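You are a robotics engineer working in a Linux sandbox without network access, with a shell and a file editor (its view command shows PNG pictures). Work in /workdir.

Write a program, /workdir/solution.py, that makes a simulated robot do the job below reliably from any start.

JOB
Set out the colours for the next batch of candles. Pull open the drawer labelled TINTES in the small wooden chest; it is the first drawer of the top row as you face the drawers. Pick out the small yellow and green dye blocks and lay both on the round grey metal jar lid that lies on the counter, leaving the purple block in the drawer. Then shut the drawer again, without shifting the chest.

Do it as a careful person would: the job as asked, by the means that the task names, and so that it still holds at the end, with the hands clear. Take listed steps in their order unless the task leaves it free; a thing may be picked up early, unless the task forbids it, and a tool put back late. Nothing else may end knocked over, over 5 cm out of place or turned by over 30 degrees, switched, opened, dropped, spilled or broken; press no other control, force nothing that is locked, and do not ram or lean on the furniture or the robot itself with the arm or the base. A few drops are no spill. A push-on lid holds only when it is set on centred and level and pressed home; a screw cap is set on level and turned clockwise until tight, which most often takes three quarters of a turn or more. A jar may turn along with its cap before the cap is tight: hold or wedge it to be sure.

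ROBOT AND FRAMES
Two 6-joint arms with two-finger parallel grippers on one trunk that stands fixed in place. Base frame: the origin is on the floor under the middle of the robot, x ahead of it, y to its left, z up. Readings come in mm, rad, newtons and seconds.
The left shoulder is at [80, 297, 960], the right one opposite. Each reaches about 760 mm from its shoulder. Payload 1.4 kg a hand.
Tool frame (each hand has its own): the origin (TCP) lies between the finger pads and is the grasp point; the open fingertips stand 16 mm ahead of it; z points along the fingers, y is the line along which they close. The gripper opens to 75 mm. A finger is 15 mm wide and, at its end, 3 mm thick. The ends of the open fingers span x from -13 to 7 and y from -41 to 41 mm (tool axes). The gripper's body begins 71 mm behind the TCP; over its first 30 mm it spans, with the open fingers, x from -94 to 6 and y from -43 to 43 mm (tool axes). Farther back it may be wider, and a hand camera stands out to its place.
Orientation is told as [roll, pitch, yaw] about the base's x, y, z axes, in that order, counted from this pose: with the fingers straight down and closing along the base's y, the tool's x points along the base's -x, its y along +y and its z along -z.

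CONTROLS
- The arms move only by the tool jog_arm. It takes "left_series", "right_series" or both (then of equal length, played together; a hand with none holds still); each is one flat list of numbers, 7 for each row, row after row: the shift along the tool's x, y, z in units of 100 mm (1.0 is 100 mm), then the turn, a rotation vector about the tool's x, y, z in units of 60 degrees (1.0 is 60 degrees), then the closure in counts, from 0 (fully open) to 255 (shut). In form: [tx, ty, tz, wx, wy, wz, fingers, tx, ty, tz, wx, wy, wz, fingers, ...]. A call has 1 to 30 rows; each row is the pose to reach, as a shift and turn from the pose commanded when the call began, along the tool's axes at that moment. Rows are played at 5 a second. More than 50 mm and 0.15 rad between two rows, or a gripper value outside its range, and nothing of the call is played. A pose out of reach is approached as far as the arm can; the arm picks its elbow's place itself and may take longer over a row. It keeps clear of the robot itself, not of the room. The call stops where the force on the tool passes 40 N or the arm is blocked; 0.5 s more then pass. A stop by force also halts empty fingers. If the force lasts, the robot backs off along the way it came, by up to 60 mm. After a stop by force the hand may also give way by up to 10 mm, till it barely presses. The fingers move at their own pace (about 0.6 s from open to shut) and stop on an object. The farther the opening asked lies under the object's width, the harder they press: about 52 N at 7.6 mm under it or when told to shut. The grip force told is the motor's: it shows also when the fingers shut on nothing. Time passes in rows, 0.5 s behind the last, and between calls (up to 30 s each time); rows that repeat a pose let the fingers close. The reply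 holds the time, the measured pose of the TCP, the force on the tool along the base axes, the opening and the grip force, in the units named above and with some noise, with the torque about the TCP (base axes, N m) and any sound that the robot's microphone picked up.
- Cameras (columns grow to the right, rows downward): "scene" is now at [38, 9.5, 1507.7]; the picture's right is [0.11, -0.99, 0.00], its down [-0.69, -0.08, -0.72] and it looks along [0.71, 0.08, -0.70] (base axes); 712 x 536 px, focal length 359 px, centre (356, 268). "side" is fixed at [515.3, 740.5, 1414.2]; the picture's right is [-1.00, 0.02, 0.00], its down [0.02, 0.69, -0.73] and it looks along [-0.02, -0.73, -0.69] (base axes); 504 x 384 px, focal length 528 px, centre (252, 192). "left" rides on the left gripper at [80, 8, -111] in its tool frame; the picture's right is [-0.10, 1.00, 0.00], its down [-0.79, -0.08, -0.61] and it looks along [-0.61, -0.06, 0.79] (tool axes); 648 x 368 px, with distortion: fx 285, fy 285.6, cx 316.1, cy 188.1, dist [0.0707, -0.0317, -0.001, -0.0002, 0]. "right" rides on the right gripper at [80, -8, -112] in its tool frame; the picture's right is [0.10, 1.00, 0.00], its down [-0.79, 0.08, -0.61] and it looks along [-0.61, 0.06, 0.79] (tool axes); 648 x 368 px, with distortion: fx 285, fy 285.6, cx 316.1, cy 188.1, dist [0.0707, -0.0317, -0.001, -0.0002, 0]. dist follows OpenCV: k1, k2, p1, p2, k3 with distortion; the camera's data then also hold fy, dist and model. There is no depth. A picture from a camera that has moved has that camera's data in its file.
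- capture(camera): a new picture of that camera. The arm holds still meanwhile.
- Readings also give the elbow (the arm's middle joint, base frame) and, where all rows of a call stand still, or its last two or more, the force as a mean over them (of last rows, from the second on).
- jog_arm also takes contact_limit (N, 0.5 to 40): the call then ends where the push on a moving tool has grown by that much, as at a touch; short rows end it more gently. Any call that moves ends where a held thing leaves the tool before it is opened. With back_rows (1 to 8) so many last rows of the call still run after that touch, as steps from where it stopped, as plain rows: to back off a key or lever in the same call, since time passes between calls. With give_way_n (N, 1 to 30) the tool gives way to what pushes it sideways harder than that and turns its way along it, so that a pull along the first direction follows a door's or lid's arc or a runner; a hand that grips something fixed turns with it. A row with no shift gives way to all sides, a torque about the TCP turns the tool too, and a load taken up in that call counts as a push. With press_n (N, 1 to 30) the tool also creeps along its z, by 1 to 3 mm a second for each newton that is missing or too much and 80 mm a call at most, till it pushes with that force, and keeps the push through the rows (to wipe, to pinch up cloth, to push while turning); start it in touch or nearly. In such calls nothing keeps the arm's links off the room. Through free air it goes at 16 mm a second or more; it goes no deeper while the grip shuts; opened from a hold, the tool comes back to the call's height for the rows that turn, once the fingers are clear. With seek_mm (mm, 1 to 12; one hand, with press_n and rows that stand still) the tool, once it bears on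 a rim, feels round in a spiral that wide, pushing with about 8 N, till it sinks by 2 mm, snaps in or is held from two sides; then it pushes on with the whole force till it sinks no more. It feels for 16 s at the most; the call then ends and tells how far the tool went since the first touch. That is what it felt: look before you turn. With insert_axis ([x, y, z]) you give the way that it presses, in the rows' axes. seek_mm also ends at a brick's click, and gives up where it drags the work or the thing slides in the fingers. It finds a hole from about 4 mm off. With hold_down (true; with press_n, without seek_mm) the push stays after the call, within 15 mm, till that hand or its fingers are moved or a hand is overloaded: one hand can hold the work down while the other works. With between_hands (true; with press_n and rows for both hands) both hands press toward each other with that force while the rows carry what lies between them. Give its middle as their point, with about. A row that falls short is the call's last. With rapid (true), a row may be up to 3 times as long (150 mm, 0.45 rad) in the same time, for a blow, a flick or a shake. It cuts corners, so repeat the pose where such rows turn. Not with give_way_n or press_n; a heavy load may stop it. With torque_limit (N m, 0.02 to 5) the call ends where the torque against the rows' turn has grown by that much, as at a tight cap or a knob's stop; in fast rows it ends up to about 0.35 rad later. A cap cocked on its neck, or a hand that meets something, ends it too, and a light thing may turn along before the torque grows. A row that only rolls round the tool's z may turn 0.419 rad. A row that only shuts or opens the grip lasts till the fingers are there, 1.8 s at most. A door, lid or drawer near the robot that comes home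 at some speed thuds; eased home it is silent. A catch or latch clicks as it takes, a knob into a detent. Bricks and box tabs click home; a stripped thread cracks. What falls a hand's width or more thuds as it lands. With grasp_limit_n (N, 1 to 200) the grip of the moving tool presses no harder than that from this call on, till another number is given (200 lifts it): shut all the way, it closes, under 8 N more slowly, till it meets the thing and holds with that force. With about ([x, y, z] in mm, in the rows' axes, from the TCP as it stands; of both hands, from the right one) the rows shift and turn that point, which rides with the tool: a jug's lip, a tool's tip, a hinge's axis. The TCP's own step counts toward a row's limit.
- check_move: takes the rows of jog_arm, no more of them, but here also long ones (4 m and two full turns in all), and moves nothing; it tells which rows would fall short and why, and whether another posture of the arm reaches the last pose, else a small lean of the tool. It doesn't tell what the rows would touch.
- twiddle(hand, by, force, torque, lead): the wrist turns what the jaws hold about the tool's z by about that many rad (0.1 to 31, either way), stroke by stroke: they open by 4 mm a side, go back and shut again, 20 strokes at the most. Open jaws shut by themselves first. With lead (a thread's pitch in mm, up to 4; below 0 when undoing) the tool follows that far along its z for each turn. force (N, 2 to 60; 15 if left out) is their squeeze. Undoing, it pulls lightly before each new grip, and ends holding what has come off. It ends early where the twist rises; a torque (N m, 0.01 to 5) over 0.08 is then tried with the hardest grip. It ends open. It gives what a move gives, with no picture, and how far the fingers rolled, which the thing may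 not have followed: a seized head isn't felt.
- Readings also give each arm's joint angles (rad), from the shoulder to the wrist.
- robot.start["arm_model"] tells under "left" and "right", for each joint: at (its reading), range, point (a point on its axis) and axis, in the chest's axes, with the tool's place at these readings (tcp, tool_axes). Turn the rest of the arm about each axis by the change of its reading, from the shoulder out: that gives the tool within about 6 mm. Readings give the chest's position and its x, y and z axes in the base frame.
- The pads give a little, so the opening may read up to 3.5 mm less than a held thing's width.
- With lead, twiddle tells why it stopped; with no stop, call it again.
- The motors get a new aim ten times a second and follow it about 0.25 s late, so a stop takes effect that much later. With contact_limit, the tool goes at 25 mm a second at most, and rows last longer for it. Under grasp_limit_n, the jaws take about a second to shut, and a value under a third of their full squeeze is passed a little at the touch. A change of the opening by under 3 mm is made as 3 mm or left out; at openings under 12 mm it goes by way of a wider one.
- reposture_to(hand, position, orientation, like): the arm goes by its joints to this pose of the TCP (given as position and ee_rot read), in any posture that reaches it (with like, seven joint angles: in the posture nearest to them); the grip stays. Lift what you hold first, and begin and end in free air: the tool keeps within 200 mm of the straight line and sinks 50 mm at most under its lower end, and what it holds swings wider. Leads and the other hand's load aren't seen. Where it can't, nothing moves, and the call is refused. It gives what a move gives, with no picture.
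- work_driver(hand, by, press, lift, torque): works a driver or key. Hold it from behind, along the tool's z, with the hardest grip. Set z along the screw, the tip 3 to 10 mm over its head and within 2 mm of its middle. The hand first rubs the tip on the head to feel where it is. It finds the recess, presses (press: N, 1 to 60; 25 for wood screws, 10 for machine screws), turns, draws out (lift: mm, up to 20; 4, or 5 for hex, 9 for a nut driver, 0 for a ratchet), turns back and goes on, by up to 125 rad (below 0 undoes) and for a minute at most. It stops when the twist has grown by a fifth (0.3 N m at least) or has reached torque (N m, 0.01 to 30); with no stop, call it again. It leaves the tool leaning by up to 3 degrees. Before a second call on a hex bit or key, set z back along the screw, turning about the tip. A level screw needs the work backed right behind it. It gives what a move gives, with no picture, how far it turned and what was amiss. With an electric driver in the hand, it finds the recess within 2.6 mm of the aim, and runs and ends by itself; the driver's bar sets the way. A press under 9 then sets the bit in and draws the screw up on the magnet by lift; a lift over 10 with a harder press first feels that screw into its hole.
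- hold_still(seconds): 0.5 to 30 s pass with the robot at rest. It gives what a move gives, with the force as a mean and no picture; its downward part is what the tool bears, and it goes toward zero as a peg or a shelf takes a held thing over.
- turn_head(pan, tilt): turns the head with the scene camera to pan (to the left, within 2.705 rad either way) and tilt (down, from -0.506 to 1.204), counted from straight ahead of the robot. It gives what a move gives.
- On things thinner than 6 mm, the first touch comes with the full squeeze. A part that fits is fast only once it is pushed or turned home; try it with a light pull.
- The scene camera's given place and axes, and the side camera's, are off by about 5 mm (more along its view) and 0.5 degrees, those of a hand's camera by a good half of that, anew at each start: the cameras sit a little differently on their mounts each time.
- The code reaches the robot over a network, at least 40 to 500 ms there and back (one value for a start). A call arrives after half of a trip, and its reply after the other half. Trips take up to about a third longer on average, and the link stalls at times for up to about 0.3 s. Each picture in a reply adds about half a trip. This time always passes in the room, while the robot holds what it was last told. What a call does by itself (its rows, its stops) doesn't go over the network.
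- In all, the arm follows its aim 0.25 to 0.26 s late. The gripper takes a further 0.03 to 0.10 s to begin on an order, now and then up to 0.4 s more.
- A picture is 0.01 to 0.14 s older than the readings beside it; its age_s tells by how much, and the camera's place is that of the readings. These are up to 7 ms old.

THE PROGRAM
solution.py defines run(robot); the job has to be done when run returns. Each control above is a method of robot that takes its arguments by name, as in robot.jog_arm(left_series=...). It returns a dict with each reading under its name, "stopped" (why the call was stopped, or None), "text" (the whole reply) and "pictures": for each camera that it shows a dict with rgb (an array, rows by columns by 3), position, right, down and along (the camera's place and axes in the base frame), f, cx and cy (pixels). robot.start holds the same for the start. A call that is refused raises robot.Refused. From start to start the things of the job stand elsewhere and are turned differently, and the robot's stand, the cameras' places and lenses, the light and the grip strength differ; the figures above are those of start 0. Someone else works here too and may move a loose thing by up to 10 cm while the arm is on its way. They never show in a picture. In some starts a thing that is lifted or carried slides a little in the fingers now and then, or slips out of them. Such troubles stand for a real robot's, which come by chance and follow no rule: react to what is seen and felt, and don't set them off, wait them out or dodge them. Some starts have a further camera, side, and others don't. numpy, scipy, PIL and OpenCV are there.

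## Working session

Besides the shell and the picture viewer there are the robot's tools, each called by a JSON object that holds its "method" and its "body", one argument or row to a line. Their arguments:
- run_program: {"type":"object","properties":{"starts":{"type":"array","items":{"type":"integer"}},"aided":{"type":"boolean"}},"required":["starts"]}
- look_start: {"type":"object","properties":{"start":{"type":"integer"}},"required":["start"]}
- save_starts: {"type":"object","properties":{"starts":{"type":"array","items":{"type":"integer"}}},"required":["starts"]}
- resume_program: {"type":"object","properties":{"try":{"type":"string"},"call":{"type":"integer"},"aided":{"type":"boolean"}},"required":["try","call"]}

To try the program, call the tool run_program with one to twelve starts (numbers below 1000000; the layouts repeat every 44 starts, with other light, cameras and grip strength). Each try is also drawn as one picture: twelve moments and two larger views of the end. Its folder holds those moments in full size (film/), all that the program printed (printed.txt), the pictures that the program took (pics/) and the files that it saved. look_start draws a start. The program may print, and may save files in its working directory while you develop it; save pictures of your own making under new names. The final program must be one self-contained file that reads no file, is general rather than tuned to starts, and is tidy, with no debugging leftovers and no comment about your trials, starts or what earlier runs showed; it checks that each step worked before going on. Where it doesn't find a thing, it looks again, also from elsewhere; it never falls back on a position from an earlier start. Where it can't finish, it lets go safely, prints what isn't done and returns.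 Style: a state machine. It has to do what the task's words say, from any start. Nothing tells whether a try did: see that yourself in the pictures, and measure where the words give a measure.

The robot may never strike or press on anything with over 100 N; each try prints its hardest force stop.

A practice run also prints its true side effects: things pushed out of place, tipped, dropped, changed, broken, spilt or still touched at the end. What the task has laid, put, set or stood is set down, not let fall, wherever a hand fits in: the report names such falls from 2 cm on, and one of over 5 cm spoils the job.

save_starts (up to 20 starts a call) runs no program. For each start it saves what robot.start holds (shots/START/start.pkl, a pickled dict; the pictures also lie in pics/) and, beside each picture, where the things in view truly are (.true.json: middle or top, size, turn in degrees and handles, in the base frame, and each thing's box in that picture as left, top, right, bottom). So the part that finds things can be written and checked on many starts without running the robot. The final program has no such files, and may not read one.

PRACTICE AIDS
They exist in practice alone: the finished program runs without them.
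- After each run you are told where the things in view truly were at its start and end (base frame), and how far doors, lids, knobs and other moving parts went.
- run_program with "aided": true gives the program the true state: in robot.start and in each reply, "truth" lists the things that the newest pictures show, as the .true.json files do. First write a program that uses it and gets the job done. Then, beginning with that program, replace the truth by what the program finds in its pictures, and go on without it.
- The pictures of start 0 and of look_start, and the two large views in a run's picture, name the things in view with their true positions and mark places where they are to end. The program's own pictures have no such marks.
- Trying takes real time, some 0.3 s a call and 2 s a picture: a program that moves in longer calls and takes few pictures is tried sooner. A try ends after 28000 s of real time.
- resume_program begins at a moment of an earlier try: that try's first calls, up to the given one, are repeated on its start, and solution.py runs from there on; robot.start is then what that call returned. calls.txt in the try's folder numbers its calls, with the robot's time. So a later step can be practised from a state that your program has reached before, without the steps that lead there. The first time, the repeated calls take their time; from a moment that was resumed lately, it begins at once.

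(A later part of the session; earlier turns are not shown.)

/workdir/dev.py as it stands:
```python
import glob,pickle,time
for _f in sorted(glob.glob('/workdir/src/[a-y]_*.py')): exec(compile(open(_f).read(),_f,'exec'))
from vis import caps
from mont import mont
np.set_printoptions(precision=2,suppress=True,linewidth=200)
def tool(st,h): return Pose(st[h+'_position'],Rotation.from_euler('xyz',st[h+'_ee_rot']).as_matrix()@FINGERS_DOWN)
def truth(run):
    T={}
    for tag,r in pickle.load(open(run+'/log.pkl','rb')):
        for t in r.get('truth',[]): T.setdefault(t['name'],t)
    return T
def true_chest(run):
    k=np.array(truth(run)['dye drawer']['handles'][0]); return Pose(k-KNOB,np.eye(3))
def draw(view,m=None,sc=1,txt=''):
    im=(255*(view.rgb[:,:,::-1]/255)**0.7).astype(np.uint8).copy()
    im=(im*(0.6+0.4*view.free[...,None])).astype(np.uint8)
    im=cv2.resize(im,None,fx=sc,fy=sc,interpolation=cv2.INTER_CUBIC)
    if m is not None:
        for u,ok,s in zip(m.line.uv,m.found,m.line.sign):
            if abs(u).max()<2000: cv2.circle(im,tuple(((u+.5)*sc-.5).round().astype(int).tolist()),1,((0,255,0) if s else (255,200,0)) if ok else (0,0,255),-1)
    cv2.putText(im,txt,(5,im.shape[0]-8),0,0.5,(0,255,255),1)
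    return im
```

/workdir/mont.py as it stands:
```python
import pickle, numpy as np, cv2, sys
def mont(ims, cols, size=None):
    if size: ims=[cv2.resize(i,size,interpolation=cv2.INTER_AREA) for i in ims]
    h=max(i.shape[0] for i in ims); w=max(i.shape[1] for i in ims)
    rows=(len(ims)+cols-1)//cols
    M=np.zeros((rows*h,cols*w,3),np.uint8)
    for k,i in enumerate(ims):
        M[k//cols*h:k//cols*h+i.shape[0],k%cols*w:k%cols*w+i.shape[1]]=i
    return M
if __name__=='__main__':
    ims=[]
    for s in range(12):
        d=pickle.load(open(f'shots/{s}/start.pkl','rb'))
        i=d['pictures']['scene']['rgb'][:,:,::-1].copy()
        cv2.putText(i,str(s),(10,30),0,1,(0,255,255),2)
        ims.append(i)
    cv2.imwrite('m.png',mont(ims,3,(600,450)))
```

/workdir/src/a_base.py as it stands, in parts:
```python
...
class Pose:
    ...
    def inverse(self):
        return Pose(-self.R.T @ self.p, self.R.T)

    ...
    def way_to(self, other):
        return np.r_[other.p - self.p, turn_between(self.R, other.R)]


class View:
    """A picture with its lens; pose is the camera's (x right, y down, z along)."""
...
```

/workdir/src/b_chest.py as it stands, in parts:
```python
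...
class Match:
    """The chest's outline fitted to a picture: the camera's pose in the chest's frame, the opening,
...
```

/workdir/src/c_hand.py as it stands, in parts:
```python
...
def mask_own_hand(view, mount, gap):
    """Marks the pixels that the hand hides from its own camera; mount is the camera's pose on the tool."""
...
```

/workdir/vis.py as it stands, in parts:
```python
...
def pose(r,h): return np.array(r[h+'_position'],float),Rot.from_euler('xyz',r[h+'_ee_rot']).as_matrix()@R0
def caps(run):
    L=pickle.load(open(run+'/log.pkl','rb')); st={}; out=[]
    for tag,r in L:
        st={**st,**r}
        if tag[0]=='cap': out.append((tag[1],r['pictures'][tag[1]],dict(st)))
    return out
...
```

```bash
cd /workdir && python -c "
import pickle,numpy as np,pprint
d=pickle.load(open('shots/0/start.pkl','rb'))
pprint.pprint({k:v for k,v in d.items() if k not in('pictures','text')},width=200,compact=True)
print({k:v for k,v in d['pictures']['left'].items() if k!='rgb'})
L=pickle.load(open('runs/007_start5/log.pkl','rb'))
for tag,r in L[:3]:
    print(tag[0],[k for k in r])
print(L[1][1]['text'])
print(L[2][1]['text'])
"; ls runs runs/007_start5; cat runs/007_start5/printed.txt | cut -c1-220 | head -80
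```

```text
{'arm_model': {'left': {'at': [0.16197, 0.07191, 0.0, 1.81427, 1.25419, 1.57795, 0.16144],
                        'axis': [[0.0, 0.0, -1.0], [0.1613, 0.9869, 0.0], [0.0, 0.0, 0.0], [0.1613, 0.9869, 0.0], [0.1613, 0.9869, 0.0], [0.9869, -0.1613, 0.0013], [-0.0024, -0.0069, 1.0]],
                        'point': [[60.0, 300.0, -40.9], [79.7, 296.7, 0.0], [79.7, 296.7, 0.0], [98.4, 293.7, 263.3], [346.7, 253.1, 244.4], [385.8, 246.8, 170.4], [346.9, 253.4, 135.1]],
                        'range': [[-2.58309, 3.01942], [-1.53589, 2.05949], [0.0, 0.0], [0.03491, 3.05433], [-1.53589, 1.53589], [0.03491, 3.10669], [-2.05949, 2.05949]],
                        'slides': [False, False, False, False, False, False, False],
                        'tcp': [303.2, 254.3, 4.0],
                        'tool_axes': [[-1.0, 0.0006, -0.0024], [0.0005, 1.0, 0.0069], [0.0024, 0.0069, -1.0]]},
               'right': {'at': [0.82275, 0.40369, 0.0, 1.34111, 1.39714, 1.57725, 0.81943],
                         'axis': [[0.0, 0.0, 1.0], [-0.733, 0.6803, 0.0], [0.0, 0.0, 0.0], [-0.733, 0.6803, 0.0], [-0.733, 0.6803, 0.0], [-0.6803, -0.733, 0.0005], [0.0044, -0.0048, -1.0]],
                         'point': [[60.0, -300.0, -40.9], [73.6, -285.3, 0.0], [73.6, -285.3, 0.0], [144.1, -209.3, 242.8], [315.4, -24.8, 259.4], [342.2, 4.1, 185.4], [315.5, -25.0, 150.1]],
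                         'range': [[-2.58309, 3.01942], [-1.53589, 2.05949], [0.0, 0.0], [0.03491, 3.05433], [-1.53589, 1.53589], [0.03491, 3.10669], [-2.05949, 2.05949]],
                         'slides': [False, False, False, False, False, False, False],
                         'tcp': [272.1, -25.8, 18.9],
                         'tool_axes': [[-1.0, -0.0032, -0.0044], [-0.0032, 1.0, -0.0048], [0.0044, -0.0048, -1.0]]}},
 'chest axes': [[1.0, 0.0, 0.0], [0.0, 1.0, 0.0], [0.0, 0.0, 1.0]],
 'chest position': [0.1, -0.1, 960.0],
 'head pan, tilt': [0.113, 0.771],
 'left_ee_rot': [0.007, -0.002, 0.0],
 'left_elbow': [98.1, 294.1, 1223.0],
 'left_finger_force': 0.0,
 'left_finger_gap': 74.9,
 'left_force': [0.3, 1.0, -0.5],
 'left_ft_torque': [0.0, 0.02, 0.0],
 'left_joint angles': [0.162, 0.072, 0.0, 1.813, 1.255, 1.578, 0.161],
 'left_position': [303.3, 254.4, 963.9],
 'right_ee_rot': [-0.005, -0.005, 0.004],
 'right_elbow': [143.9, -208.9, 1203.0],
 'right_finger_force': 0.1,
 'right_finger_gap': 74.9,
 'right_force': [0.1, -0.9, 0.1],
 'right_ft_torque': [-0.04, 0.01, 0.02],
 'right_joint angles': [0.822, 0.403, 0.0, 1.34, 1.396, 1.578, 0.82],
 'right_position': [272.1, -25.9, 978.8],
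 'stopped': None,
 't': 0.0}
{'position': array([ 222.7,  262.3, 1075.3]), 'right': array([0.097 , 0.9953, 0.0071]), 'down': array([ 0.7845, -0.0809,  0.6149]), 'along': array([ 0.6126, -0.0541, -0.7886]), 'f': 285.0, 'cx': 316.1, 'cy': 188.1, 'fy': 285.6, 'dist': array([ 0.0707, -0.0317, -0.001 , -0.0002,  0.    ]), 'model': 'radial', 'age_s': 0.019}
s ['stopped', 'text', 't', 'left_position', 'left_ee_rot', 'left_force', 'left_ft_torque', 'left_finger_gap', 'left_finger_force', 'left_joint angles', 'left_elbow', 'right_position', 'right_ee_rot', 'right_force', 'right_ft_torque', 'right_finger_gap', 'right_finger_force', 'right_joint angles', 'right_elbow', 'chest position', 'chest axes', 'head pan, tilt', 'truth', 'pictures', 'arm_model']
go ['stopped', 'text', 't', 'left_position', 'left_ee_rot', 'left_force', 'left_ft_torque', 'left_finger_gap', 'left_finger_force', 'left_joint angles', 'left_elbow', 'right_position', 'right_ee_rot', 'right_force', 'right_ft_torque', 'right_finger_gap', 'right_finger_force', 'right_joint angles', 'right_elbow', "left joints allow a turn about the tool's z of", 'chest position', 'chest axes', 'head pan, tilt', 'truth', 'pictures']
cap ['stopped', 'text', 'taken', 'truth', 'pictures']
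t: 2.4
left_position: [299.5, 380.2, 999.8]
left_ee_rot: [0.005, 0.0, 0.004]
left_force: [-6.3, -3.3, -4.0]
left_ft_torque: [0.07, -0.1, 0.09]
left_finger_gap: 75.0
left_finger_force: 0.0
left_joint angles: [-0.272, 0.086, 0.0, 1.656, 1.398, 1.576, -0.269]
left_elbow: [101.0, 311.1, 1222.9]
right_position: [253.9, -472.8, 966.6]
right_ee_rot: [-0.012, 0.002, -0.003]
right_force: [0.2, 0.7, -0.9]
right_ft_torque: [-0.01, -0.02, -0.03]
right_finger_gap: 75.0
right_finger_force: 0.0
right_joint angles: [-0.621, 0.08, 0.0, 1.796, 1.26, 1.581, -0.618]
right_elbow: [93.0, -323.8, 1223.0]
left joints allow a turn about the tool's z of: [1.745, -2.443]
chest position: [0.0, 0.0, 960.1]
chest axes: [[1.0, 0.0, 0.0], [0.0, 1.0, 0.0], [0.0, 0.0, 1.0]]
head pan, tilt: [-0.045, 1.012]
taken
runs:
004_start2
005_start2
006_start17
007_start17
007_start23
007_start28
007_start5
007_start7
007_start84

runs/007_start5:
calls.txt
film
film.png
log.pkl
pics
printed.txt
solution.py
left cmd [ 300.  380. 1000.] [0. 0. 0.] err [-0.5  0.2 -0.2] [0.3 0.  0.2] F [-6.3, -3.3, -4.0] gap 75.0 0.0 t 2.4 None []
right cmd [ 290. -440. 1000.] [0. 0. 0.] err [-1.3 -1.5 -0.4] [-0.2 -0.1 -0.1] F [-5.3, 0.9, -3.2] gap 75.0 0.1 t 3.4 None []
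right cmd [ 349. -123.  960.] [  0. -45.   0.] err [-1.3  0.7  4.6] [0.4 0.  0.2] F [1.2, -1.7, 2.5] gap 75.0 0.0 t 7.4 None []
right cmd [ 389. -123.  840.] [  0. -45.   0.] err [0.8 2.6 4.2] [ 0.2 -0.4 -0.5] F [0.3, 1.5, 2.3] gap 45.9 0.2 t 8.9 None []
corr [-1.4 -1.1  0.1] 0.978978978978979
right cmd [ 435.4 -121.9  827.9] [  0. -45.   0.] err [-3.2  0.1  2.3] [-0.2  0.3 -0.4] F [-5.5, -3.1, 1.6] gap 45.9 0.2 t 10.2 None []
corr [-1.7 -0.9  0.6] 0.9365079365079365
right cmd [ 457.7 -122.1  827.4] [  0. -45.   0.] err [-2.2  0.6  2.3] [-0.  -0.1 -0.5] F [-3.3, -0.7, 0.4] gap 45.9 0.1 t 11.6 None []
right cmd [ 457.7 -122.1  827.4] [  0. -45.   0.] err [-2.  -1.3  1.8] [-0.4 -0.1 -0.5] F [-2.6, -0.1, 1.3] gap 17.1 24.2 t 14.2 None []
right cmd [ 355.7 -122.1  827.4] [  0. -45.   0.] err [6.3 0.6 2.3] [ 0.2 -1.2 -0. ] F [4.5, 0.1, 0.6] gap 17.1 23.0 t 17.4 None []
{'name': 'dye drawer', 'centre': [439.0, -123.0, 830.0], 'handles': [[366.0, -123.0, 828.0]], 'moves': 'slides', 'axis': [-1.0, 0.0, 0.0], 'now': 92.5, 'shut_open': [0.0, 100.0]}
right cmd [ 355.7 -122.1  827.4] [  0. -45.   0.] err [3.5 1.  0.9] [ 0.  -0.7  0.2] F [1.8, 0.4, -0.3] gap 37.0 0.0 t 19.0 None []
right cmd [ 337.7 -122.1  847.4] [  0. -45.   0.] err [2.6 1.2 0.4] [ 0.2 -0.4  0.3] F [4.2, -0.3, -3.0] gap 37.0 0.0 t 19.8 None []
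right cmd [ 337.7 -122.1  957.4] [  0. -45.   0.] err [-1.7 -1.1 -5.4] [-0.6  0.5  0.2] F [0.3, -2.2, -3.5] gap 37.0 0.0 t 21.1 None []
right cmd [ 290. -440. 1000.] [0. 0. 0.] err [-0.2  4.   1. ] [ 0.2 -0.4 -0.3] F [-5.5, 3.3, -4.3] gap 37.0 0.0 t 23.9 None []
right cmd [ 399. -123.  950.] [  0. -35.   0.] err [-4.1 -3.2 -0.2] [-0.2  0.8  0.4] F [-4.4, -4.6, -2.5] gap 24.1 0.1 t 26.9 None []
CHECK every row is in reach
right cmd [ 399. -123.  930.] [  0. -15.   0.] err [-1.5  1.3  1.9] [-0.1 -0.5 -0.1] F [-5.9, -3.0, -2.2] gap 24.1 0.1 t 28.1 None []
BLOCKS [(array([ 40.5,  24. , -14. ]), -90.0), (array([ 52.5,   0. , -14. ]), -70.0), (array([ 64.5, -24. , -14. ]), -50.0)]
CHECK every row is in reach
right cmd [ 399. -123.  900.] [  0. -15.   0.] err [0.7 1.1 6. ] [-0.  -0.7 -0.2] F [1.0, 1.4, 2.1] gap 24.1 0.0 t 29.0 None []
BLOCKS [(array([ 52.5,   0. , -14. ]), -70.0), (array([ 64.5, -24. , -14. ]), -50.0)]
CHECK every row is in reach
right cmd [ 419. -123.  910.] [  0. -15.   0.] err [-1.   0.3  1.3] [-0.1 -0.5 -0.2] F [-6.9, -2.4, -2.2] gap 24.1 0.1 t 29.8 None []
BLOCKS [(array([ 40.5,  24. , -14. ]), -90.0), (array([ 52.5,   0. , -14. ]), -70.0), (array([ 64.5, -24. , -14. ]), -50.0)]
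CHECK every row is in reach
right cmd [ 399. -143.  910.] [  0. -15.   0.] err [ 0.4  0.6 -1.7] [-0.6  0.4 -0.3] F [5.8, 3.5, 0.7] gap 24.1 0.1 t 30.7 None []
BLOCKS [(array([ 40.5,  24. , -14. ]), -90.0), (array([ 52.5,   0. , -14. ]), -70.0), (array([ 64.5, -24. , -14. ]), -50.0)]
CHECK every row is in reach
right cmd [ 399. -103.  910.] [  0. -15.   0.] err [-0.3 -0.9  3.1] [ 0.4 -0.2  0.1] F [-3.3, -3.4, -0.7] gap 24.1 0.1 t 31.8 None []
BLOCKS [(array([ 40.5,  24. , -14. ]), -90.0), (array([ 52.5,   0. , -14. ]), -70.0), (array([ 64.5, -24. , -14. ]), -50.0)]
CHECK every row is in reach
right cmd [ 399. -123.  930.] [  0. -15.   0.] err [-2.1 -0.2 -5.2] [-0.6  0.8 -0.2] F [0.0, 0.2, -2.5] gap 24.1 0.0 t 32.7 None []
BLOCKS [(array([ 40.5,  24. , -14. ]), -90.0), (array([ 52.5,   0. , -14. ]), -70.0), (array([ 64.5, -24. , -14. ]), -50.0)]
CHECK every row is in reach
right cmd [ 399. -123.  930.] [  0. -35.   0.] err [ 1.4  0.  -0.3] [ 0.1  0.8 -0.2] F [4.3, 2.5, 2.0] gap 24.1 0.0 t 33.9 None []
BLOCKS [(array([ 64.5, -24. , -14. ]), -50.0)]
CHECK every row is in reach
right cmd [ 409. -123.  930.] [  0. -25.  40.] err [-0.4 -0.9  1.2] [-0.  -0.5 -0.3] F [-5.8, -1.8, -1.1] gap 24.1 0.1 t 35.8 None []
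BLOCKS [(array([ 40.5,  24. , -14. ]), -90.0), (array([ 52.5,   0. , -14. ]), -70.0), (array([ 64.5, -24. , -14. ]), -50.0)]
CHECK every row is in reach
right cmd [ 409. -123.  930.] [ -0. -30.  85.] err [-1.5  0.7  0.6] [-0.1 -0.1 -0.3] F [-6.5, -1.5, -1.8] gap 24.1 0.0 t 37.9 None []
BLOCKS [(array([ 40.5,  24. , -14. ]), -90.0), (array([ 52.5,   0. , -14. ]), -70.0)]
CHECK every row is in reach
right cmd [ 409. -123.  900.] [ -0. -30.  85.] err [-0.2  0.7  4.6] [-0.  -0.3 -0.3] F [-2.3, 0.1, 2.8] gap 24.1 0.1 t 38.8 None []
BLOCKS [(array([ 40.5,  24. , -14. ]), -90.0), (array([ 52.5,   0. , -14. ]), -70.0)]
CHECK every row is in reach
right cmd [ 409. -103.  930.] [  0. -10.  85.] err [-1.5 -0.9  2. ] [ 0.4 -0.2  0.3] F [-4.8, -1.6, -2.0] gap 24.1 0.2 t 40.0 None []
BLOCKS [(array([ 40.5,  24. , -14. ]), -90.0), (array([ 52.5,   0. , -14. ]), -70.0), (array([ 64.5, -24. , -14. ]), -50.0)]
CHECK every row is in reach
right cmd [ 409. -123.  930.] [  0. -20. -30.] err [ 0.2  2.3 -3.3] [0.2 0.4 0.6] F [-1.8, -0.8, -1.5] gap 24.1 0.0 t 44.1 None []
BLOCKS [(array([ 40.5,  24. , -14. ]), -90.0), (array([ 52.5,   0. , -14. ]), -70.0), (array([ 64.5, -24. , -14. ]), -50.0)]
right cmd [ 290. -440. 1000.] [0. 0. 0.] err [ 0.5  0.  -0.9] [-0.3  0.   0. ] F [-5.7, 3.5, -3.2] gap 24.1 0.0 t 47.1 None []
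left cmd [ 399. -123.  950.] [  0. -35.   0.] err [ 2.1 -0.9  0.9] [-0.3 -0.  -0.1] F [3.8, -6.8, 1.7] gap 25.2 0.0 t 51.4 None []
CHECK left hand would fall short: row 1 (row 1: the arm can't take that pose from this posture; short by 16.0 mm and 0.279 rad; no clear posture reaches the last pose from here; it does with the tool turned
BLOCKS [(array([ 40.5,  24. , -14. ]), -90.0), (array([ 52.5,   0. , -14. ]), -70.0), (array([ 64.5, -24. , -14. ]), -50.0)]
CHECK left hand would fall short: row 1 (row 1: the arm can't take that pose from this posture; short by 39.0 mm and 0.279 rad; no clear posture reaches the last pose from here; it does with the tool turned
BLOCKS [(array([ 40.5,  24. , -14. ]), -90.0), (array([ 52.5,   0. , -14. ]), -70.0), (array([ 64.5, -24. , -14. ]), -50.0)]
CHECK left hand would fall short: row 1 (row 1: the arm can't take that pose from this posture; short by 39.0 mm and 0.297 rad; no clear posture reaches the last pose from here; it does with the tool turned
BLOCKS [(array([ 40.5,  24. , -14. ]), -90.0), (array([ 52.5,   0. , -14. ]), -70.0), (array([ 64.5, -24. , -14. ]), -50.0)]
CHECK left hand would fall short: row 1 (row 1: the arm can't take that pose from this posture; short by 29.0 mm and 0.244 rad; no clear posture reaches the last pose from here; it does with the tool turned
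BLOCKS [(array([ 40.5,  24. , -14. ]), -90.0), (array([ 52.5,   0. , -14. ]), -70.0), (array([ 64.5, -24. , -14. ]), -50.0)]
CHECK left hand would fall short: row 1 (row 1: the arm can't take that pose from this posture; short by 40.0 mm and 0.314 rad; no clear posture reaches the last pose from here; it does with the tool turned
BLOCKS [(array([ 40.5,  24. , -14. ]), -90.0), (array([ 52.5,   0. , -14. ]), -70.0), (array([ 64.5, -24. , -14. ]), -50.0)]
CHECK left hand would fall short: row 1 (row 1: the arm can't take that pose from this posture; short by 16.0 mm and 0.279 rad; no clear posture reaches the last pose from here; it does with the tool turned
BLOCKS [(array([ 40.5,  24. , -14. ]), -90.0), (array([ 52.5,   0. , -14. ]), -70.0), (array([ 64.5, -24. , -14. ]), -50.0)]
CHECK every row is in reach
left cmd [ 399. -123.  930.] [  0. -35.   0.] err [  0.1   0.5 -13.7] [ 1.3  1.1 -0. ] F [5.5, -7.9, 1.9] gap 25.2 0.0 t 52.5 None []
BLOCKS [(array([ 40.5,  24. , -14. ]), -90.0), (array([ 52.5,   0. , -14. ]), -70.0), (array([ 64.5, -24. , -14. ]), -50.0)]
CHECK every row is in reach
left cmd [ 409. -123.  930.] [  0. -25. -40.] err [-0.2 -1.3  2.4] [-0.3 -0.5  0.3] F [-7.2, 9.6, -3.3] gap 25.2 0.0 t 54.3 None []
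BLOCKS [(array([ 40.5,  24. , -14. ]), -90.0), (array([ 52.5,   0. , -14. ]), -70.0), (array([ 64.5, -24. , -14. ]), -50.0)]
CHECK every row is in reach
left cmd [ 409. -123.  930.] [  0. -30. -85.] err [ 0.  -0.9  1.1] [-0.2 -0.4  0.5] F [-4.1, 3.7, -1.4] gap 25.2 0.0 t 56.4 None []
BLOCKS [(array([ 40.5,  24. , -14. ]), -90.0), (array([ 52.5,   0. , -14. ]), -70.0), (array([ 64.5, -24. , -14. ]), -50.0)]
CHECK every row is in reach
left cmd [ 409. -123.  900.] [  0. -30. -85.] err [ -3.1   1.9 -10.6] [1.1 0.8 0.5] F [7.5, -9.2, 0.5] gap 25.2 0.0 t 57.3 None []
BLOCKS [(array([ 39.6,  24. , -14. ]), -90.0), (array([ 51.6,   0. , -14. ]), -70.0), (array([ 63.6, -24. , -14. ]), -50.0)]
CHECK left hand would fall short: row 1 (row 1: the arm can't take that pose from this posture; short by 27.0 mm and 0.262 rad; no clear posture reaches the last pose from here; it does with the tool turned
BLOCKS [(array([ 39.6,  24. , -14. ]), -90.0), (array([ 51.6,   0. , -14. ]), -70.0), (array([ 63.6, -24. , -14. ]), -50.0)]
```

```bash
cd /workdir && cat > an1.py <<'EOF'
from dev import *
out={}
for s in (5,7,17,23,28,84):
    run='runs/007_start%d'%s; ch=true_chest(run); rec=[]; op=0; ims=[]
    L=pickle.load(open(run+'/log.pkl','rb')); model=L[0][1]['arm_model']
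    last={}
    for k,(c,p,st) in enumerate(caps(run)):
        o=[t['now'] for t in st['truth'] if t['name']=='dye drawer']; op=o[0] if o else op
        if c not in('left','right'): continue
        v=View(p); mount=tool(st,c).inverse()@v.pose; mask_own_hand(v,mount,st[c+'_finger_gap'])
        p0=ch.inverse()@v.pose
        m=Match(v,p0,op,np.diag([10,10,10,.07,.07,.07,0.5])**2)
        if m.share<0.8 and c in last:
            m2=Match(v,ch.inverse()@(v.pose@last[c]),op,np.diag([5,5,5,.03,.03,.03,0.5])**2)
            if m2.count>m.count: m=m2
        if m.share>0.8 and m.count>100: last[c]=v.pose.inverse()@ch@m.pose
        d=p0.way_to(m.pose); tt=tool(st,c).way_to(ch@m.pose@mount.inverse())
        sd=np.sqrt(np.diag(np.linalg.inv(m.told[:6,:6]+1e-6*np.eye(6))))
        print(s,'%2d'%k,c[0],np.array(st[c+'_position']).round(),'cam',d[:3].round(1),np.degrees(d[3:]).round(1),'tcp',tt[:3].round(1),m.count,'%.2f'%m.share,'sd',sd[:3].max().round(1))
        rec.append(dict(k=k,hand=c,q=np.array(st[c+'_joint angles']),read=v.pose,true=ch@m.pose,told=m.told,count=m.count,share=m.share,tool=tool(st,c),force=st[c+'_force']))
        ims.append(draw(v,m,txt='%d %d %s %.2f'%(s,k,c,m.share)))
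    out[s]=(model,[{k:((v.p,v.R) if isinstance(v,Pose) else v) for k,v in r.items()} for r in rec])
    cv2.imwrite('tour%d.png'%s,mont(ims,5,(400,227)))
pickle.dump(out,open('an1.pkl','wb'))
EOF
python an1.py
```

```text
5  0 l [ 300.  380. 1000.] cam [-0.7 -7.5  2.6] [0.4 0.1 0.3] tcp [-0.9 -6.3  2.4] 90 0.89 sd 4.2
5  1 r [ 289. -442. 1000.] cam [-5.1 -3.7 -5.2] [-0.2 -1.5 -0.9] tcp [-2.1 -5.5 -3.1] 307 0.86 sd 1.0
5  3 r [ 390. -120.  844.] cam [-2.  -0.9 -3.6] [ 0.7 -1.5 -0.2] tcp [-1.5 -1.1  0.1] 326 0.98 sd 0.6
5  4 r [ 432. -122.  830.] cam [-2.3 -0.4 -3. ] [ 0.6 -1.5 -0.3] tcp [-1.7 -0.9  0.6] 236 0.94 sd 0.5
5  5 r [ 456. -123.  829.] cam [-2.  -1.3 -2. ] [ 0.6 -1.2 -0.2] tcp [-1.5 -1.4  0.8] 178 0.91 sd 0.6
5  6 r [ 362. -122.  830.] cam [-0.4 -2.5 -3.4] [ 0.7 -1.5 -0.5] tcp [ 0.1 -3.4  0.2] 315 0.98 sd 0.5
5  8 r [ 398. -122.  932.] cam [-3.5  0.8 -4.3] [ 0.2 -1.5 -0.6] tcp [-1.2 -0.2 -1.6] 368 0.97 sd 0.3
5  9 r [ 400. -122.  906.] cam [-3.1  0.8 -4.6] [ 0.1 -1.4 -0.7] tcp [-1.  -0.3 -1.9] 315 0.97 sd 0.3
5 10 r [ 418. -123.  911.] cam [-3.1  1.1 -4.5] [ 0.1 -1.5 -0.7] tcp [-0.9 -0.  -1.8] 314 0.94 sd 0.3
5 11 r [ 399. -142.  908.] cam [-2.6  0.7 -5. ] [ 0.  -1.4 -0.7] tcp [-0.4 -0.7 -2.5] 336 0.95 sd 0.3
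5 12 r [ 399. -104.  913.] cam [-2.3 -0.2 -4.6] [ 0.2 -1.4 -0.8] tcp [-0.1 -1.4 -2.1] 288 0.94 sd 0.3
5 13 r [ 397. -123.  925.] cam [-3.   1.1 -5.1] [ 0.1 -1.4 -0.7] tcp [-0.8  0.  -2.5] 361 0.97 sd 0.3
5 14 r [ 400. -123.  930.] cam [-1.7 -0.7 -3.9] [ 0.5 -1.3 -0.7] tcp [-0.6 -1.9 -0.9] 303 0.99 sd 0.3
5 15 r [ 409. -124.  931.] cam [-3.  -0.2 -2.8] [ 0.2 -0.9 -0.5] tcp [-1.2 -0.7 -1. ] 123 0.90 sd 0.8
5 16 r [ 408. -122.  931.] cam [-2.6 -2.4 -1.8] [-0.3 -1.  -0. ] tcp [-1.5 -2.7 -2.4] 51 0.80 sd 2.1
5 17 r [ 409. -122.  905.] cam [-3.8 -2.7 -0.2] [-0.7 -0.9 -0.8] tcp [-1.1 -3.5 -1.7] 38 0.68 sd 0.6
5 18 r [ 408. -104.  932.] cam [-2.  -2.9 -3.2] [ 0.6 -0.7 -0.6] tcp [ 0.3 -2.  -2.2] 42 0.70 sd 2.2
5 19 r [ 409. -121.  927.] cam [-3.3  0.6 -4.5] [ 0.4 -1.6 -0.4] tcp [-1.5  0.3 -2. ] 362 0.93 sd 0.3
5 20 l [ 399. -122.  916.] cam [ 4.9  0.6 -5.5] [ 1.9 -0.   0.3] tcp [ 4.9  2.9 -5.7] 312 0.98 sd 0.3
5 21 l [ 409. -124.  932.] cam [ 1.2 -2.7 -3.1] [ 1.6 -0.2  0.2] tcp [ 1.7 -0.6 -5.1] 266 0.89 sd 0.4
5 22 l [ 409. -124.  931.] cam [-1.6  0.5 -2.3] [ 1.4 -0.2  0.1] tcp [-1.1  2.  -5.4] 123 0.88 sd 0.8
5 23 l [ 406. -121.  889.] cam [-2.3 -2.9 -2.4] [ 1.7 -0.2  0.4] tcp [-1.2 -1.1 -6.1] 74 0.89 sd 0.4
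5 24 l [419. 186. 851.] cam [-0.2 -1.6  1.6] [0.8 0.5 0.5] tcp [-0.2  0.3 -0.1] 118 0.98 sd 1.3
5 25 l [454. 184. 794.] cam [-0.4 -3.3  0.1] [0.7 0.4 0.6] tcp [-0.  -1.8 -1.5] 107 0.96 sd 1.7
5 26 l [470. 186. 772.] cam [ 0.4 -1.7  2.1] [1.  0.6 0.7] tcp [0.5 0.2 0.1] 35 0.95 sd 833.1
7  0 l [302. 380. 996.] cam [12.2 -3.6 -1. ] [-0.8  3.2  0.6] tcp [ 5.9 -4.3 -5.1] 220 0.83 sd 2.2
7  1 r [ 289. -440. 1001.] cam [0.4 4.9 2.1] [-0.8  0.4 -1.1] tcp [-0.3  1.9  1.4] 249 0.87 sd 1.9
7  3 l [457.  69. 845.] cam [11.1  6.3 -2.2] [1.9 3.2 0.4] tcp [ 9.8  8.1 -9.8] 324 0.95 sd 0.6
7  4 l [492.  60. 842.] cam [11.   5.5 -1.9] [1.8 3.4 0.4] tcp [  9.6   7.3 -10.1] 275 0.96 sd 0.4
7  5 l [514.  63. 840.] cam [11.1  6.3 -1.8] [1.7 3.4 0.5] tcp [  9.6   8.3 -10. ] 222 0.97 sd 0.4
7  6 l [419.  60. 840.] cam [14.2  9.7 -2.1] [2.1 3.1 0.4] tcp [13.  11.6 -9.7] 305 0.98 sd 0.4
7  8 r [466.  69. 921.] cam [-4.4  5.9 -4.5] [-0.8 -1.2 -1.6] tcp [-3.3  1.7 -2. ] 300 0.98 sd 0.3
7  9 r [476.  71. 935.] cam [-8.3  4.5 -0.3] [-1.1 -0.5 -1.5] tcp [-5.6  0.8 -1. ] 120 0.85 sd 0.9
7 10 r [474.  71. 934.] cam [-6.9 -1.9  1.4] [-1.5 -0.1 -1.3] tcp [-4.  -3.6 -1.9] 63 0.94 sd 2.1
7 11 r [473.  69. 887.] cam [-7.2 -0.9  0.8] [-2.1 -0.2 -1.4] tcp [-3.9 -3.3 -3.6] 47 0.89 sd 0.7
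7 12 l [467.  70. 932.] cam [11.3  4.5 -0.1] [1.8 3.4 0.5] tcp [ 6.1  8.3 -6.5] 359 0.92 sd 0.3
7 13 l [466.  70. 901.] cam [11.2  4.2 -0.3] [1.9 3.4 0.5] tcp [ 5.9  8.1 -6.6] 318 0.94 sd 0.3
7 14 l [488.  70. 915.] cam [10.9  4.5 -0.2] [1.8 3.4 0.6] tcp [ 5.8  8.3 -6.6] 298 0.91 sd 0.3
7 15 l [467.  91. 905.] cam [11.3  4.  -0.9] [1.7 3.5 0.6] tcp [ 5.7  7.8 -7.4] 277 0.92 sd 0.3
7 16 l [468.  50. 913.] cam [12.4  6.2 -0.4] [1.8 3.4 0.8] tcp [ 7.1 10.5 -6.8] 360 0.96 sd 0.3
7 17 l [468.  68. 921.] cam [11.4  4.4 -1.2] [1.8 3.5 0.6] tcp [ 5.9  8.3 -7.6] 340 0.92 sd 0.3
7 18 l [468.  70. 926.] cam [11.8  7.1 -1.8] [1.7 3.5 0.7] tcp [ 8.8 10.2 -9.7] 305 0.97 sd 0.3
7 19 l [477.  69. 933.] cam [ 8.5  0.5 -0.4] [2.  3.4 0.6] tcp [ 5.1  3.8 -8.4] 266 0.96 sd 0.4
7 20 l [476.  69. 933.] cam [ 1.9  2.  -2.1] [1.9 3.4 0.5] tcp [-0.4  3.9 -6.4] 123 0.90 sd 0.7
7 21 l [476.  70. 906.] cam [ 2.  -0.5 -1.8] [2.  3.3 0.6] tcp [-0.1  1.6 -6.3] 88 0.95 sd 0.4
7 22 l [501.  34. 940.] cam [  0.    5.9 -15.2] [3.7 5.  0.9] tcp [ -5.7  11.4 -22.6] 71 0.76 sd 0.6
7 23 l [474.  68. 926.] cam [10.4  5.2 -2.3] [2.  3.4 0.9] tcp [ 4.8  9.7 -6.3] 206 0.89 sd 0.4
7 24 l [692. 217. 797.] cam [ 0.9  2.3 -2.3] [-0.1  3.6  2. ] tcp [  0.9   6.5 -10.1] 26 0.96 sd 922.8
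7 25 l [713. 215. 778.] cam [ 1.4  3.3 -3.1] [-0.4  3.5  1.9] tcp [  0.8   7.4 -11.1] 23 0.96 sd 945.3
17  0 l [ 295.  383. 1000.] cam [ 0.8 -1.5  2.6] [-0.1  5.1  1.9] tcp [-9.1  0.6 -3.8] 129 0.94 sd 11.1
17  1 r [ 288. -440.  999.] cam [ 2.1  0.7 -6.8] [ 0.9 -1.2 -4.7] tcp [ 4.6 -4.3 -5.1] 110 0.92 sd 5.4
17  3 r [586. -74. 842.] cam [ 0.1  6.7 -2.8] [ 3.8 -0.3 -3. ] tcp [ 0.5  1.2 -1.7] 325 0.96 sd 0.7
17  4 r [634. -73. 836.] cam [ 1.   7.1 -1.9] [ 3.9 -0.2 -3. ] tcp [ 1.3  1.4 -1.2] 251 0.97 sd 0.4
17  5 r [655. -74. 835.] cam [ 0.8  6.  -2. ] [ 4.  -0.1 -2.7] tcp [ 1.1  0.9 -1.4] 179 0.95 sd 0.6
17  6 r [562. -71. 835.] cam [ 2.1  4.5 -1.8] [ 4.  -0.2 -3.1] tcp [ 2.5 -1.7 -0.9] 314 0.97 sd 0.5
17  8 r [599. -74. 920.] cam [-0.3  5.5 -5.7] [ 3.   0.3 -4.1] tcp [-0.1 -1.7 -6.1] 331 0.94 sd 0.3
17  9 l [561. 114. 793.] cam [7.4 2.2 1.8] [2.7 6.  2.2] tcp [  1.8   9.6 -11.8] 69 0.96 sd 1.2
17 10 l [580. 112. 751.] cam [ 7.1 -1.4 -0.1] [2.  6.2 1.8] tcp [  4.    4.  -14.8] 150 0.95 sd 1.6
17 11 l [584. 110. 753.] cam [ 6.9  0.4 -2.1] [2.2 6.2 2.1] tcp [  3.5   6.5 -16.8] 133 0.98 sd 1.2
23  0 l [ 295.  379. 1001.] cam [-5.   3.1  3.2] [ 2.5 -1.2 -1. ] tcp [-2.8  6.5  4.6] 51 0.96 sd 421.5
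23  1 r [ 291. -444.  999.] cam [-6.1  1.2 -6.2] [-0.3 -2.5 -4.2] tcp [-1.  -5.5 -2.6] 250 0.98 sd 0.8
23  3 r [236. -70. 851.] cam [-3.3 11.8 -7.5] [ 4.7 -2.1 -2.7] tcp [-2.2  7.1 -2. ] 130 0.40 sd 6.8
23  4 r [236. -70. 851.] cam [ -3.6  11.3 -10.1] [ 4.7 -2.8 -2.5] tcp [-2.4  6.9 -3.1] 131 0.41 sd 6.8
23  5 r [238. -71. 850.] cam [-4.1 11.4 -5.8] [ 4.7 -1.7 -2.4] tcp [-3.3  7.2 -1.4] 117 0.38 sd 4.9
23  6 r [183. -75. 849.] cam [-4.4 13.6 -4.7] [ 4.7 -0.6 -3. ] tcp [-4.   8.3 -2.9] 140 0.37 sd 6.5
23  8 r [240. -72. 928.] cam [-4.9 11.3 -3.9] [ 2.9 -1.2 -3.7] tcp [-2.8  8.7 -1.5] 360 0.88 sd 0.5
23  9 r [240. -72. 902.] cam [-4.4 11.1 -3.9] [ 2.9 -1.2 -3.7] tcp [-2.3  8.5 -1.4] 327 0.98 sd 0.5
23 10 r [260. -74. 908.] cam [-4.4 10.5 -4. ] [ 2.8 -1.3 -3.7] tcp [-2.1  7.8 -1.3] 335 0.90 sd 0.5
23 11 r [244. -90. 907.] cam [-3.2 10.2 -3.8] [ 2.8 -1.3 -3.9] tcp [-0.9  7.1 -1.2] 356 0.99 sd 0.5
23 12 r [239. -53. 907.] cam [-3.7 10.4 -4.1] [ 2.9 -1.  -3.9] tcp [-1.8  7.7 -1.9] 311 0.99 sd 0.5
23 13 r [240. -72. 925.] cam [-4.8 11.2 -3.8] [ 2.9 -1.1 -3.7] tcp [-2.8  8.6 -1.5] 345 0.86 sd 0.6
23 14 r [240. -73. 927.] cam [-3.9 11.5 -2.3] [ 4.1 -0.7 -3.2] tcp [-2.9  7.7 -0.2] 360 0.96 sd 0.5
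23 15 r [251. -74. 927.] cam [-9.9  7.9 -4.5] [ 3.2 -0.4 -3. ] tcp [-5.2  7.   0.7] 188 0.95 sd 0.9
23 16 r [250. -74. 927.] cam [-12.9   3.1  -3.8] [ 2.2  0.1 -3.1] tcp [-6.2  4.9  1. ] 103 0.94 sd 1.4
23 17 r [252. -70. 901.] cam [-12.    2.6  -3.7] [ 2.1  0.1 -3.2] tcp [-5.2  4.3  0.9] 117 0.95 sd 0.8
23 18 r [252. -53. 926.] cam [-14.2   1.6  -5.6] [ 2.1 -0.7 -3.9] tcp [-6.4  5.  -1.9] 108 0.83 sd 0.9
23 19 r [249. -74. 927.] cam [ 0.8  7.8 -1.5] [ 3.3 -1.6 -3.7] tcp [-0.4  5.7 -1.6] 470 0.93 sd 0.4
23 20 l [242. -71. 932.] cam [-14.1  -3.9  -9.6] [ 0.  -3.3 -0.5] tcp [-9.3 -4.9 -3.3] 398 0.91 sd 0.6
23 21 l [242. -72. 906.] cam [-13.8  -3.5  -9.7] [-0.  -3.3 -0.6] tcp [-9.1 -4.5 -3.4] 374 0.95 sd 0.6
23 22 l [261. -70. 911.] cam [-13.5  -3.8  -9.3] [ 0.1 -3.3 -0.5] tcp [-8.9 -4.7 -3.1] 386 0.94 sd 0.5
23 23 l [245. -49. 905.] cam [-11.5  -3.   -9.8] [ 0.2 -3.3 -0.3] tcp [-6.6 -3.4 -3.5] 351 0.96 sd 0.5
23 24 l [242. -90. 909.] cam [-12.3  -3.4  -9.8] [ 0.  -3.3 -0.3] tcp [-7.6 -3.9 -3.7] 387 0.96 sd 0.5
23 25 l [241. -76. 927.] cam [-14.9  -4.  -10.3] [-0.  -3.3 -0.6] tcp [-10.2  -5.2  -4.2] 401 0.96 sd 0.6
23 26 l [243. -72. 926.] cam [-10.6  -3.6  -9.9] [-0.1 -3.2 -0.3] tcp [-8.3 -4.3 -2.7] 433 0.98 sd 0.5
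23 27 l [251. -72. 925.] cam [-10.8  -3.   -7. ] [ 0.2 -3.2 -0.1] tcp [-7.3 -2.9 -2.4] 355 0.89 sd 0.3
23 28 l [253. -74. 926.] cam [-7.5 -3.  -2. ] [ 0.4 -3.5  0.3] tcp [-3.4 -2.6 -2.6] 219 0.94 sd 0.7
23 29 l [252. -75. 905.] cam [-6.9 -2.9 -1.6] [ 0.4 -3.5  0.3] tcp [-2.8 -2.5 -2.1] 223 0.97 sd 0.5
23 30 l [252. -91. 932.] cam [-7.5 -2.7 -3. ] [ 0.1 -3.6 -0.1] tcp [-1.8 -2.6 -3. ] 182 0.94 sd 0.8
23 31 l [253. -72. 930.] cam [-13.3  -6.9  -9.4] [-0.1 -3.3 -0.5] tcp [-8.6 -7.9 -3.5] 264 0.95 sd 0.7
23 32 l [324. 250. 853.] cam [-7.5  2.8  1.1] [ 1.6 -2.1  0.6] tcp [-5.   5.6  4. ] 94 0.90 sd 1.6
23 33 l [355. 250. 794.] cam [-3.6  1.1  4.6] [ 2.1 -2.1  0.5] tcp [-2.4  2.8  7.2] 47 1.00 sd 13.6
23 34 l [372. 252. 772.] cam [-3.   3.3  1.7] [ 1.6 -2.   0.3] tcp [-2.1  4.5  5.5] 43 1.00 sd 17.9
28  0 l [ 297.  380. 1000.] cam [-4.1 -3.4 -3.3] [ 1.7 -1.1  0.4] tcp [-2.1  0.4 -1.9] 131 0.87 sd 2.4
28  1 r [ 289. -440. 1001.] cam [-1.3 -3.7 -3. ] [ 0.9 -0.9  1.7] tcp [ 0.1  0.4 -1.6] 195 0.84 sd 2.3
28  3 r [456. -57. 846.] cam [-0.7 -5.2 -2.2] [-1.1  0.2  2. ] tcp [-1.1 -1.  -2.8] 309 0.97 sd 0.6
28  4 r [503. -56. 836.] cam [-0.2 -5.1 -1.2] [-1.   0.4  2. ] tcp [-0.7 -0.8 -2.4] 219 0.94 sd 0.6
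28  5 r [524. -56. 834.] cam [-0.  -5.9 -1.2] [-1.   0.5  2.1] tcp [-0.6 -1.3 -2.5] 181 0.91 sd 0.5
28  6 r [430. -54. 834.] cam [ 0.7 -7.5 -2.3] [-1.1  0.2  1.7] tcp [ 0.3 -3.8 -3.1] 289 0.98 sd 0.5
28  8 r [466. -56. 934.] cam [-0.  -3.  -1.3] [-0.   0.4  1.9] tcp [-0.9  0.4 -2. ] 351 0.96 sd 0.3
28  9 r [467. -56. 904.] cam [-0.  -3.5 -1.5] [-0.   0.4  1.9] tcp [-1.  -0.1 -2.3] 298 0.98 sd 0.3
28 10 r [486. -57. 915.] cam [-0.1 -3.4 -1.3] [-0.   0.3  1.8] tcp [-0.9  0.  -1.9] 306 0.93 sd 0.3
28 11 r [466. -78. 903.] cam [-0.  -3.5 -1.6] [0.  0.4 1.8] tcp [-0.9 -0.1 -2.3] 321 0.95 sd 0.3
28 12 r [467. -38. 912.] cam [ 1.1 -5.2 -1.1] [0.  0.5 1.7] tcp [ 0.1 -2.  -2. ] 282 0.97 sd 0.3
28 13 r [466. -55. 920.] cam [-0.  -3.  -1.9] [0.  0.5 1.8] tcp [-1.   0.3 -2.8] 318 0.93 sd 0.3
28 14 r [468. -58. 924.] cam [ 0.5 -5.7 -1.8] [-0.6  0.5  1.7] tcp [-0.2 -2.4 -3. ] 291 0.98 sd 0.3
28 15 r [476. -57. 933.] cam [ 1.3 -2.4 -1.2] [-0.3 -0.1  1.9] tcp [-1.3  0.1 -1.5] 114 0.88 sd 0.8
28 16 r [476. -57. 933.] cam [ 3.  -2.6 -3.3] [ 1.  -0.4  2. ] tcp [-1.  -1.6 -1. ] 50 0.82 sd 1.8
28 17 r [477. -56. 905.] cam [-0.9 -2.3 -1.6] [-0.2 -1.6  1.2] tcp [-2.  -2.4 -1.8] 33 0.61 sd 0.8
28 18 r [476. -39. 931.] cam [ 2.9 -3.3 -3. ] [ 0.5 -0.3  1.7] tcp [ 0.3 -2.5 -2.1] 57 0.97 sd 2.2
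28 19 r [476. -58. 927.] cam [-1.7 -3.4 -0.8] [0.1 0.7 1.8] tcp [-1.3 -0.1 -2.2] 362 0.95 sd 0.3
28 20 l [466. -58. 929.] cam [ 1.3 -3.  -5.5] [ 0.3 -1.8  0.7] tcp [ 2.8 -1.2 -1.5] 334 0.96 sd 0.3
28 21 l [476. -58. 935.] cam [-1.  -7.  -4.6] [ 0.5 -1.7  0.6] tcp [ 1.7 -5.5 -2.7] 285 0.93 sd 0.3
28 22 l [476. -59. 935.] cam [-3.8 -5.9 -1. ] [ 0.8 -1.4  0.6] tcp [-1.1 -5.1 -2.6] 135 0.89 sd 0.7
28 23 l [475. -58. 889.] cam [-4.2 -9.5 -2.8] [ 1.  -1.4  0.8] tcp [-1.1 -8.4 -4.9] 84 0.95 sd 0.4
28 24 l [426. 172. 850.] cam [ 1.3 -3.4 -3. ] [ 0.6 -1.4  1. ] tcp [ 3.5 -0.9 -0.8] 251 0.97 sd 0.5
28 25 l [462. 170. 794.] cam [ 2.  -5.2 -1.1] [ 0.3 -1.2  1. ] tcp [ 3.3 -2.9  1.3] 270 0.92 sd 0.5
28 26 l [478. 173. 770.] cam [ 5.  -3.3 -2.3] [ 0.  -1.1  0.8] tcp [ 5.9 -1.4  0.3] 89 0.93 sd 1.7
84  0 l [ 296.  380. 1000.] cam [ 7.4 -2.6  1.1] [-2.3  2.8  0.8] tcp [ 1.9 -6.1 -2.4] 154 0.89 sd 2.1
84  1 r [ 289. -440. 1000.] cam [ 4.2 -1.5  0. ] [3.2 1.6 1.9] tcp [ 0.6  7.4 -1.5] 226 0.86 sd 1.4
84  3 r [428. -71. 846.] cam [  3.  -14.6  -5.8] [-3.2  3.6  2.7] tcp [  0.9  -9.7 -14.9] 301 0.97 sd 0.6
84  4 r [470. -62. 847.] cam [  2.9 -14.6  -5.3] [-3.   3.8  2.8] tcp [  0.6  -9.4 -14.8] 230 0.96 sd 0.5
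84  5 r [492. -64. 846.] cam [  3.  -14.7  -5. ] [-2.8  4.   2.9] tcp [  0.5  -9.2 -15.1] 193 0.95 sd 0.4
84  6 r [397. -60. 845.] cam [  5.1 -17.3  -5.8] [-3.4  3.6  2.4] tcp [  2.9 -13.1 -15. ] 270 0.99 sd 0.5
84  8 r [436. -72. 932.] cam [  3.1 -11.4   2. ] [-1.3  3.9  2.3] tcp [-3.4 -9.3 -5.3] 350 0.94 sd 0.3
84  9 r [438. -71. 906.] cam [  3.6 -11.5   2.2] [-1.4  4.1  2.3] tcp [-3.2 -9.5 -5.4] 328 0.97 sd 0.3
84 10 r [456. -72. 912.] cam [  3.9 -10.9   1. ] [-1.2  4.   2.3] tcp [-2.7 -8.6 -6.4] 308 0.91 sd 0.3
84 11 r [436. -92. 905.] cam [  3.5 -10.5   1.3] [-1.2  4.3  2.3] tcp [-3.8 -8.4 -6.4] 341 0.93 sd 0.4
84 12 r [436. -54. 913.] cam [  4.7 -12.8   1.6] [-1.3  4.1  2.1] tcp [ -2.1 -11.1  -5.9] 304 0.97 sd 0.3
84 13 r [436. -72. 923.] cam [  3.8 -10.7   0.5] [-1.3  4.2  2.3] tcp [-3.4 -8.8 -7.2] 336 0.95 sd 0.3
84 14 r [437. -74. 927.] cam [  3.  -14.4  -2.7] [-2.3  4.1  2.4] tcp [ -1.1 -11.2 -12.1] 310 0.95 sd 0.3
84 15 r [446. -72. 933.] cam [  6.3 -11.2  -2. ] [-1.4  3.3  2.7] tcp [-1.6 -9.1 -8.8] 140 0.97 sd 0.6
84 16 r [446. -72. 932.] cam [ 5.8 -5.3 -2.7] [-1.9  2.1  2.1] tcp [-1.  -7.3 -6.8] 51 0.81 sd 0.9
84 17 r [448. -72. 906.] cam [ 8.9 -4.2  1.1] [-3.4  2.3  2.9] tcp [ 0.3 -7.8 -6.2] 43 0.80 sd 0.9
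84 18 r [448. -53. 934.] cam [  8.8 -12.2  -4.3] [-0.6  2.9  1.9] tcp [  0.6 -13.4  -5.2] 46 0.87 sd 0.9
84 19 r [445. -72. 925.] cam [ 0.6 -9.9  0.1] [-1.2  4.6  2.2] tcp [-4.1 -7.9 -6.8] 336 0.91 sd 0.3
84 20 l [444. -61. 918.] cam [  8.3  13.9 -17. ] [6.3 7.1 0.3] tcp [ -2.6  24.2 -30.8] 111 0.41 sd 0.5
84 21 l [436. -71. 921.] cam [17.2 10.3 -2.7] [3.3 3.5 0.2] tcp [ 14.2  13.5 -10.9] 273 0.97 sd 0.3
84 22 l [447. -74. 933.] cam [11.1  7.9 -2.9] [2.5 3.1 0.1] tcp [  7.4  11.1 -11.2] 255 0.92 sd 0.4
84 23 l [447. -74. 935.] cam [ 5.8  9.3 -4.5] [2.4 3.2 0.1] tcp [ 2.8 11.7 -9.8] 107 0.89 sd 0.4
84 24 l [445. -72. 893.] cam [11.2 10.6  1.7] [2.7 5.3 0.3] tcp [ 6.1 13.4 -4.1] 47 0.82 sd 0.7
84 25 l [563. 112. 855.] cam [7.7 6.9 0.1] [0.5 4.  0.5] tcp [ 4.1  8.5 -8.3] 88 0.96 sd 0.7
84 26 l [596. 107. 798.] cam [ 0.5  2.6 -3.9] [0.5 3.3 1.3] tcp [  0.3   5.8 -11.6] 29 1.00 sd 974.1
84 27 l [615. 113. 776.] cam [ 1.8  4.3 -5.5] [0.1 3.1 2.1] tcp [  1.5   9.3 -12.9] 26 0.96 sd 984.8
```

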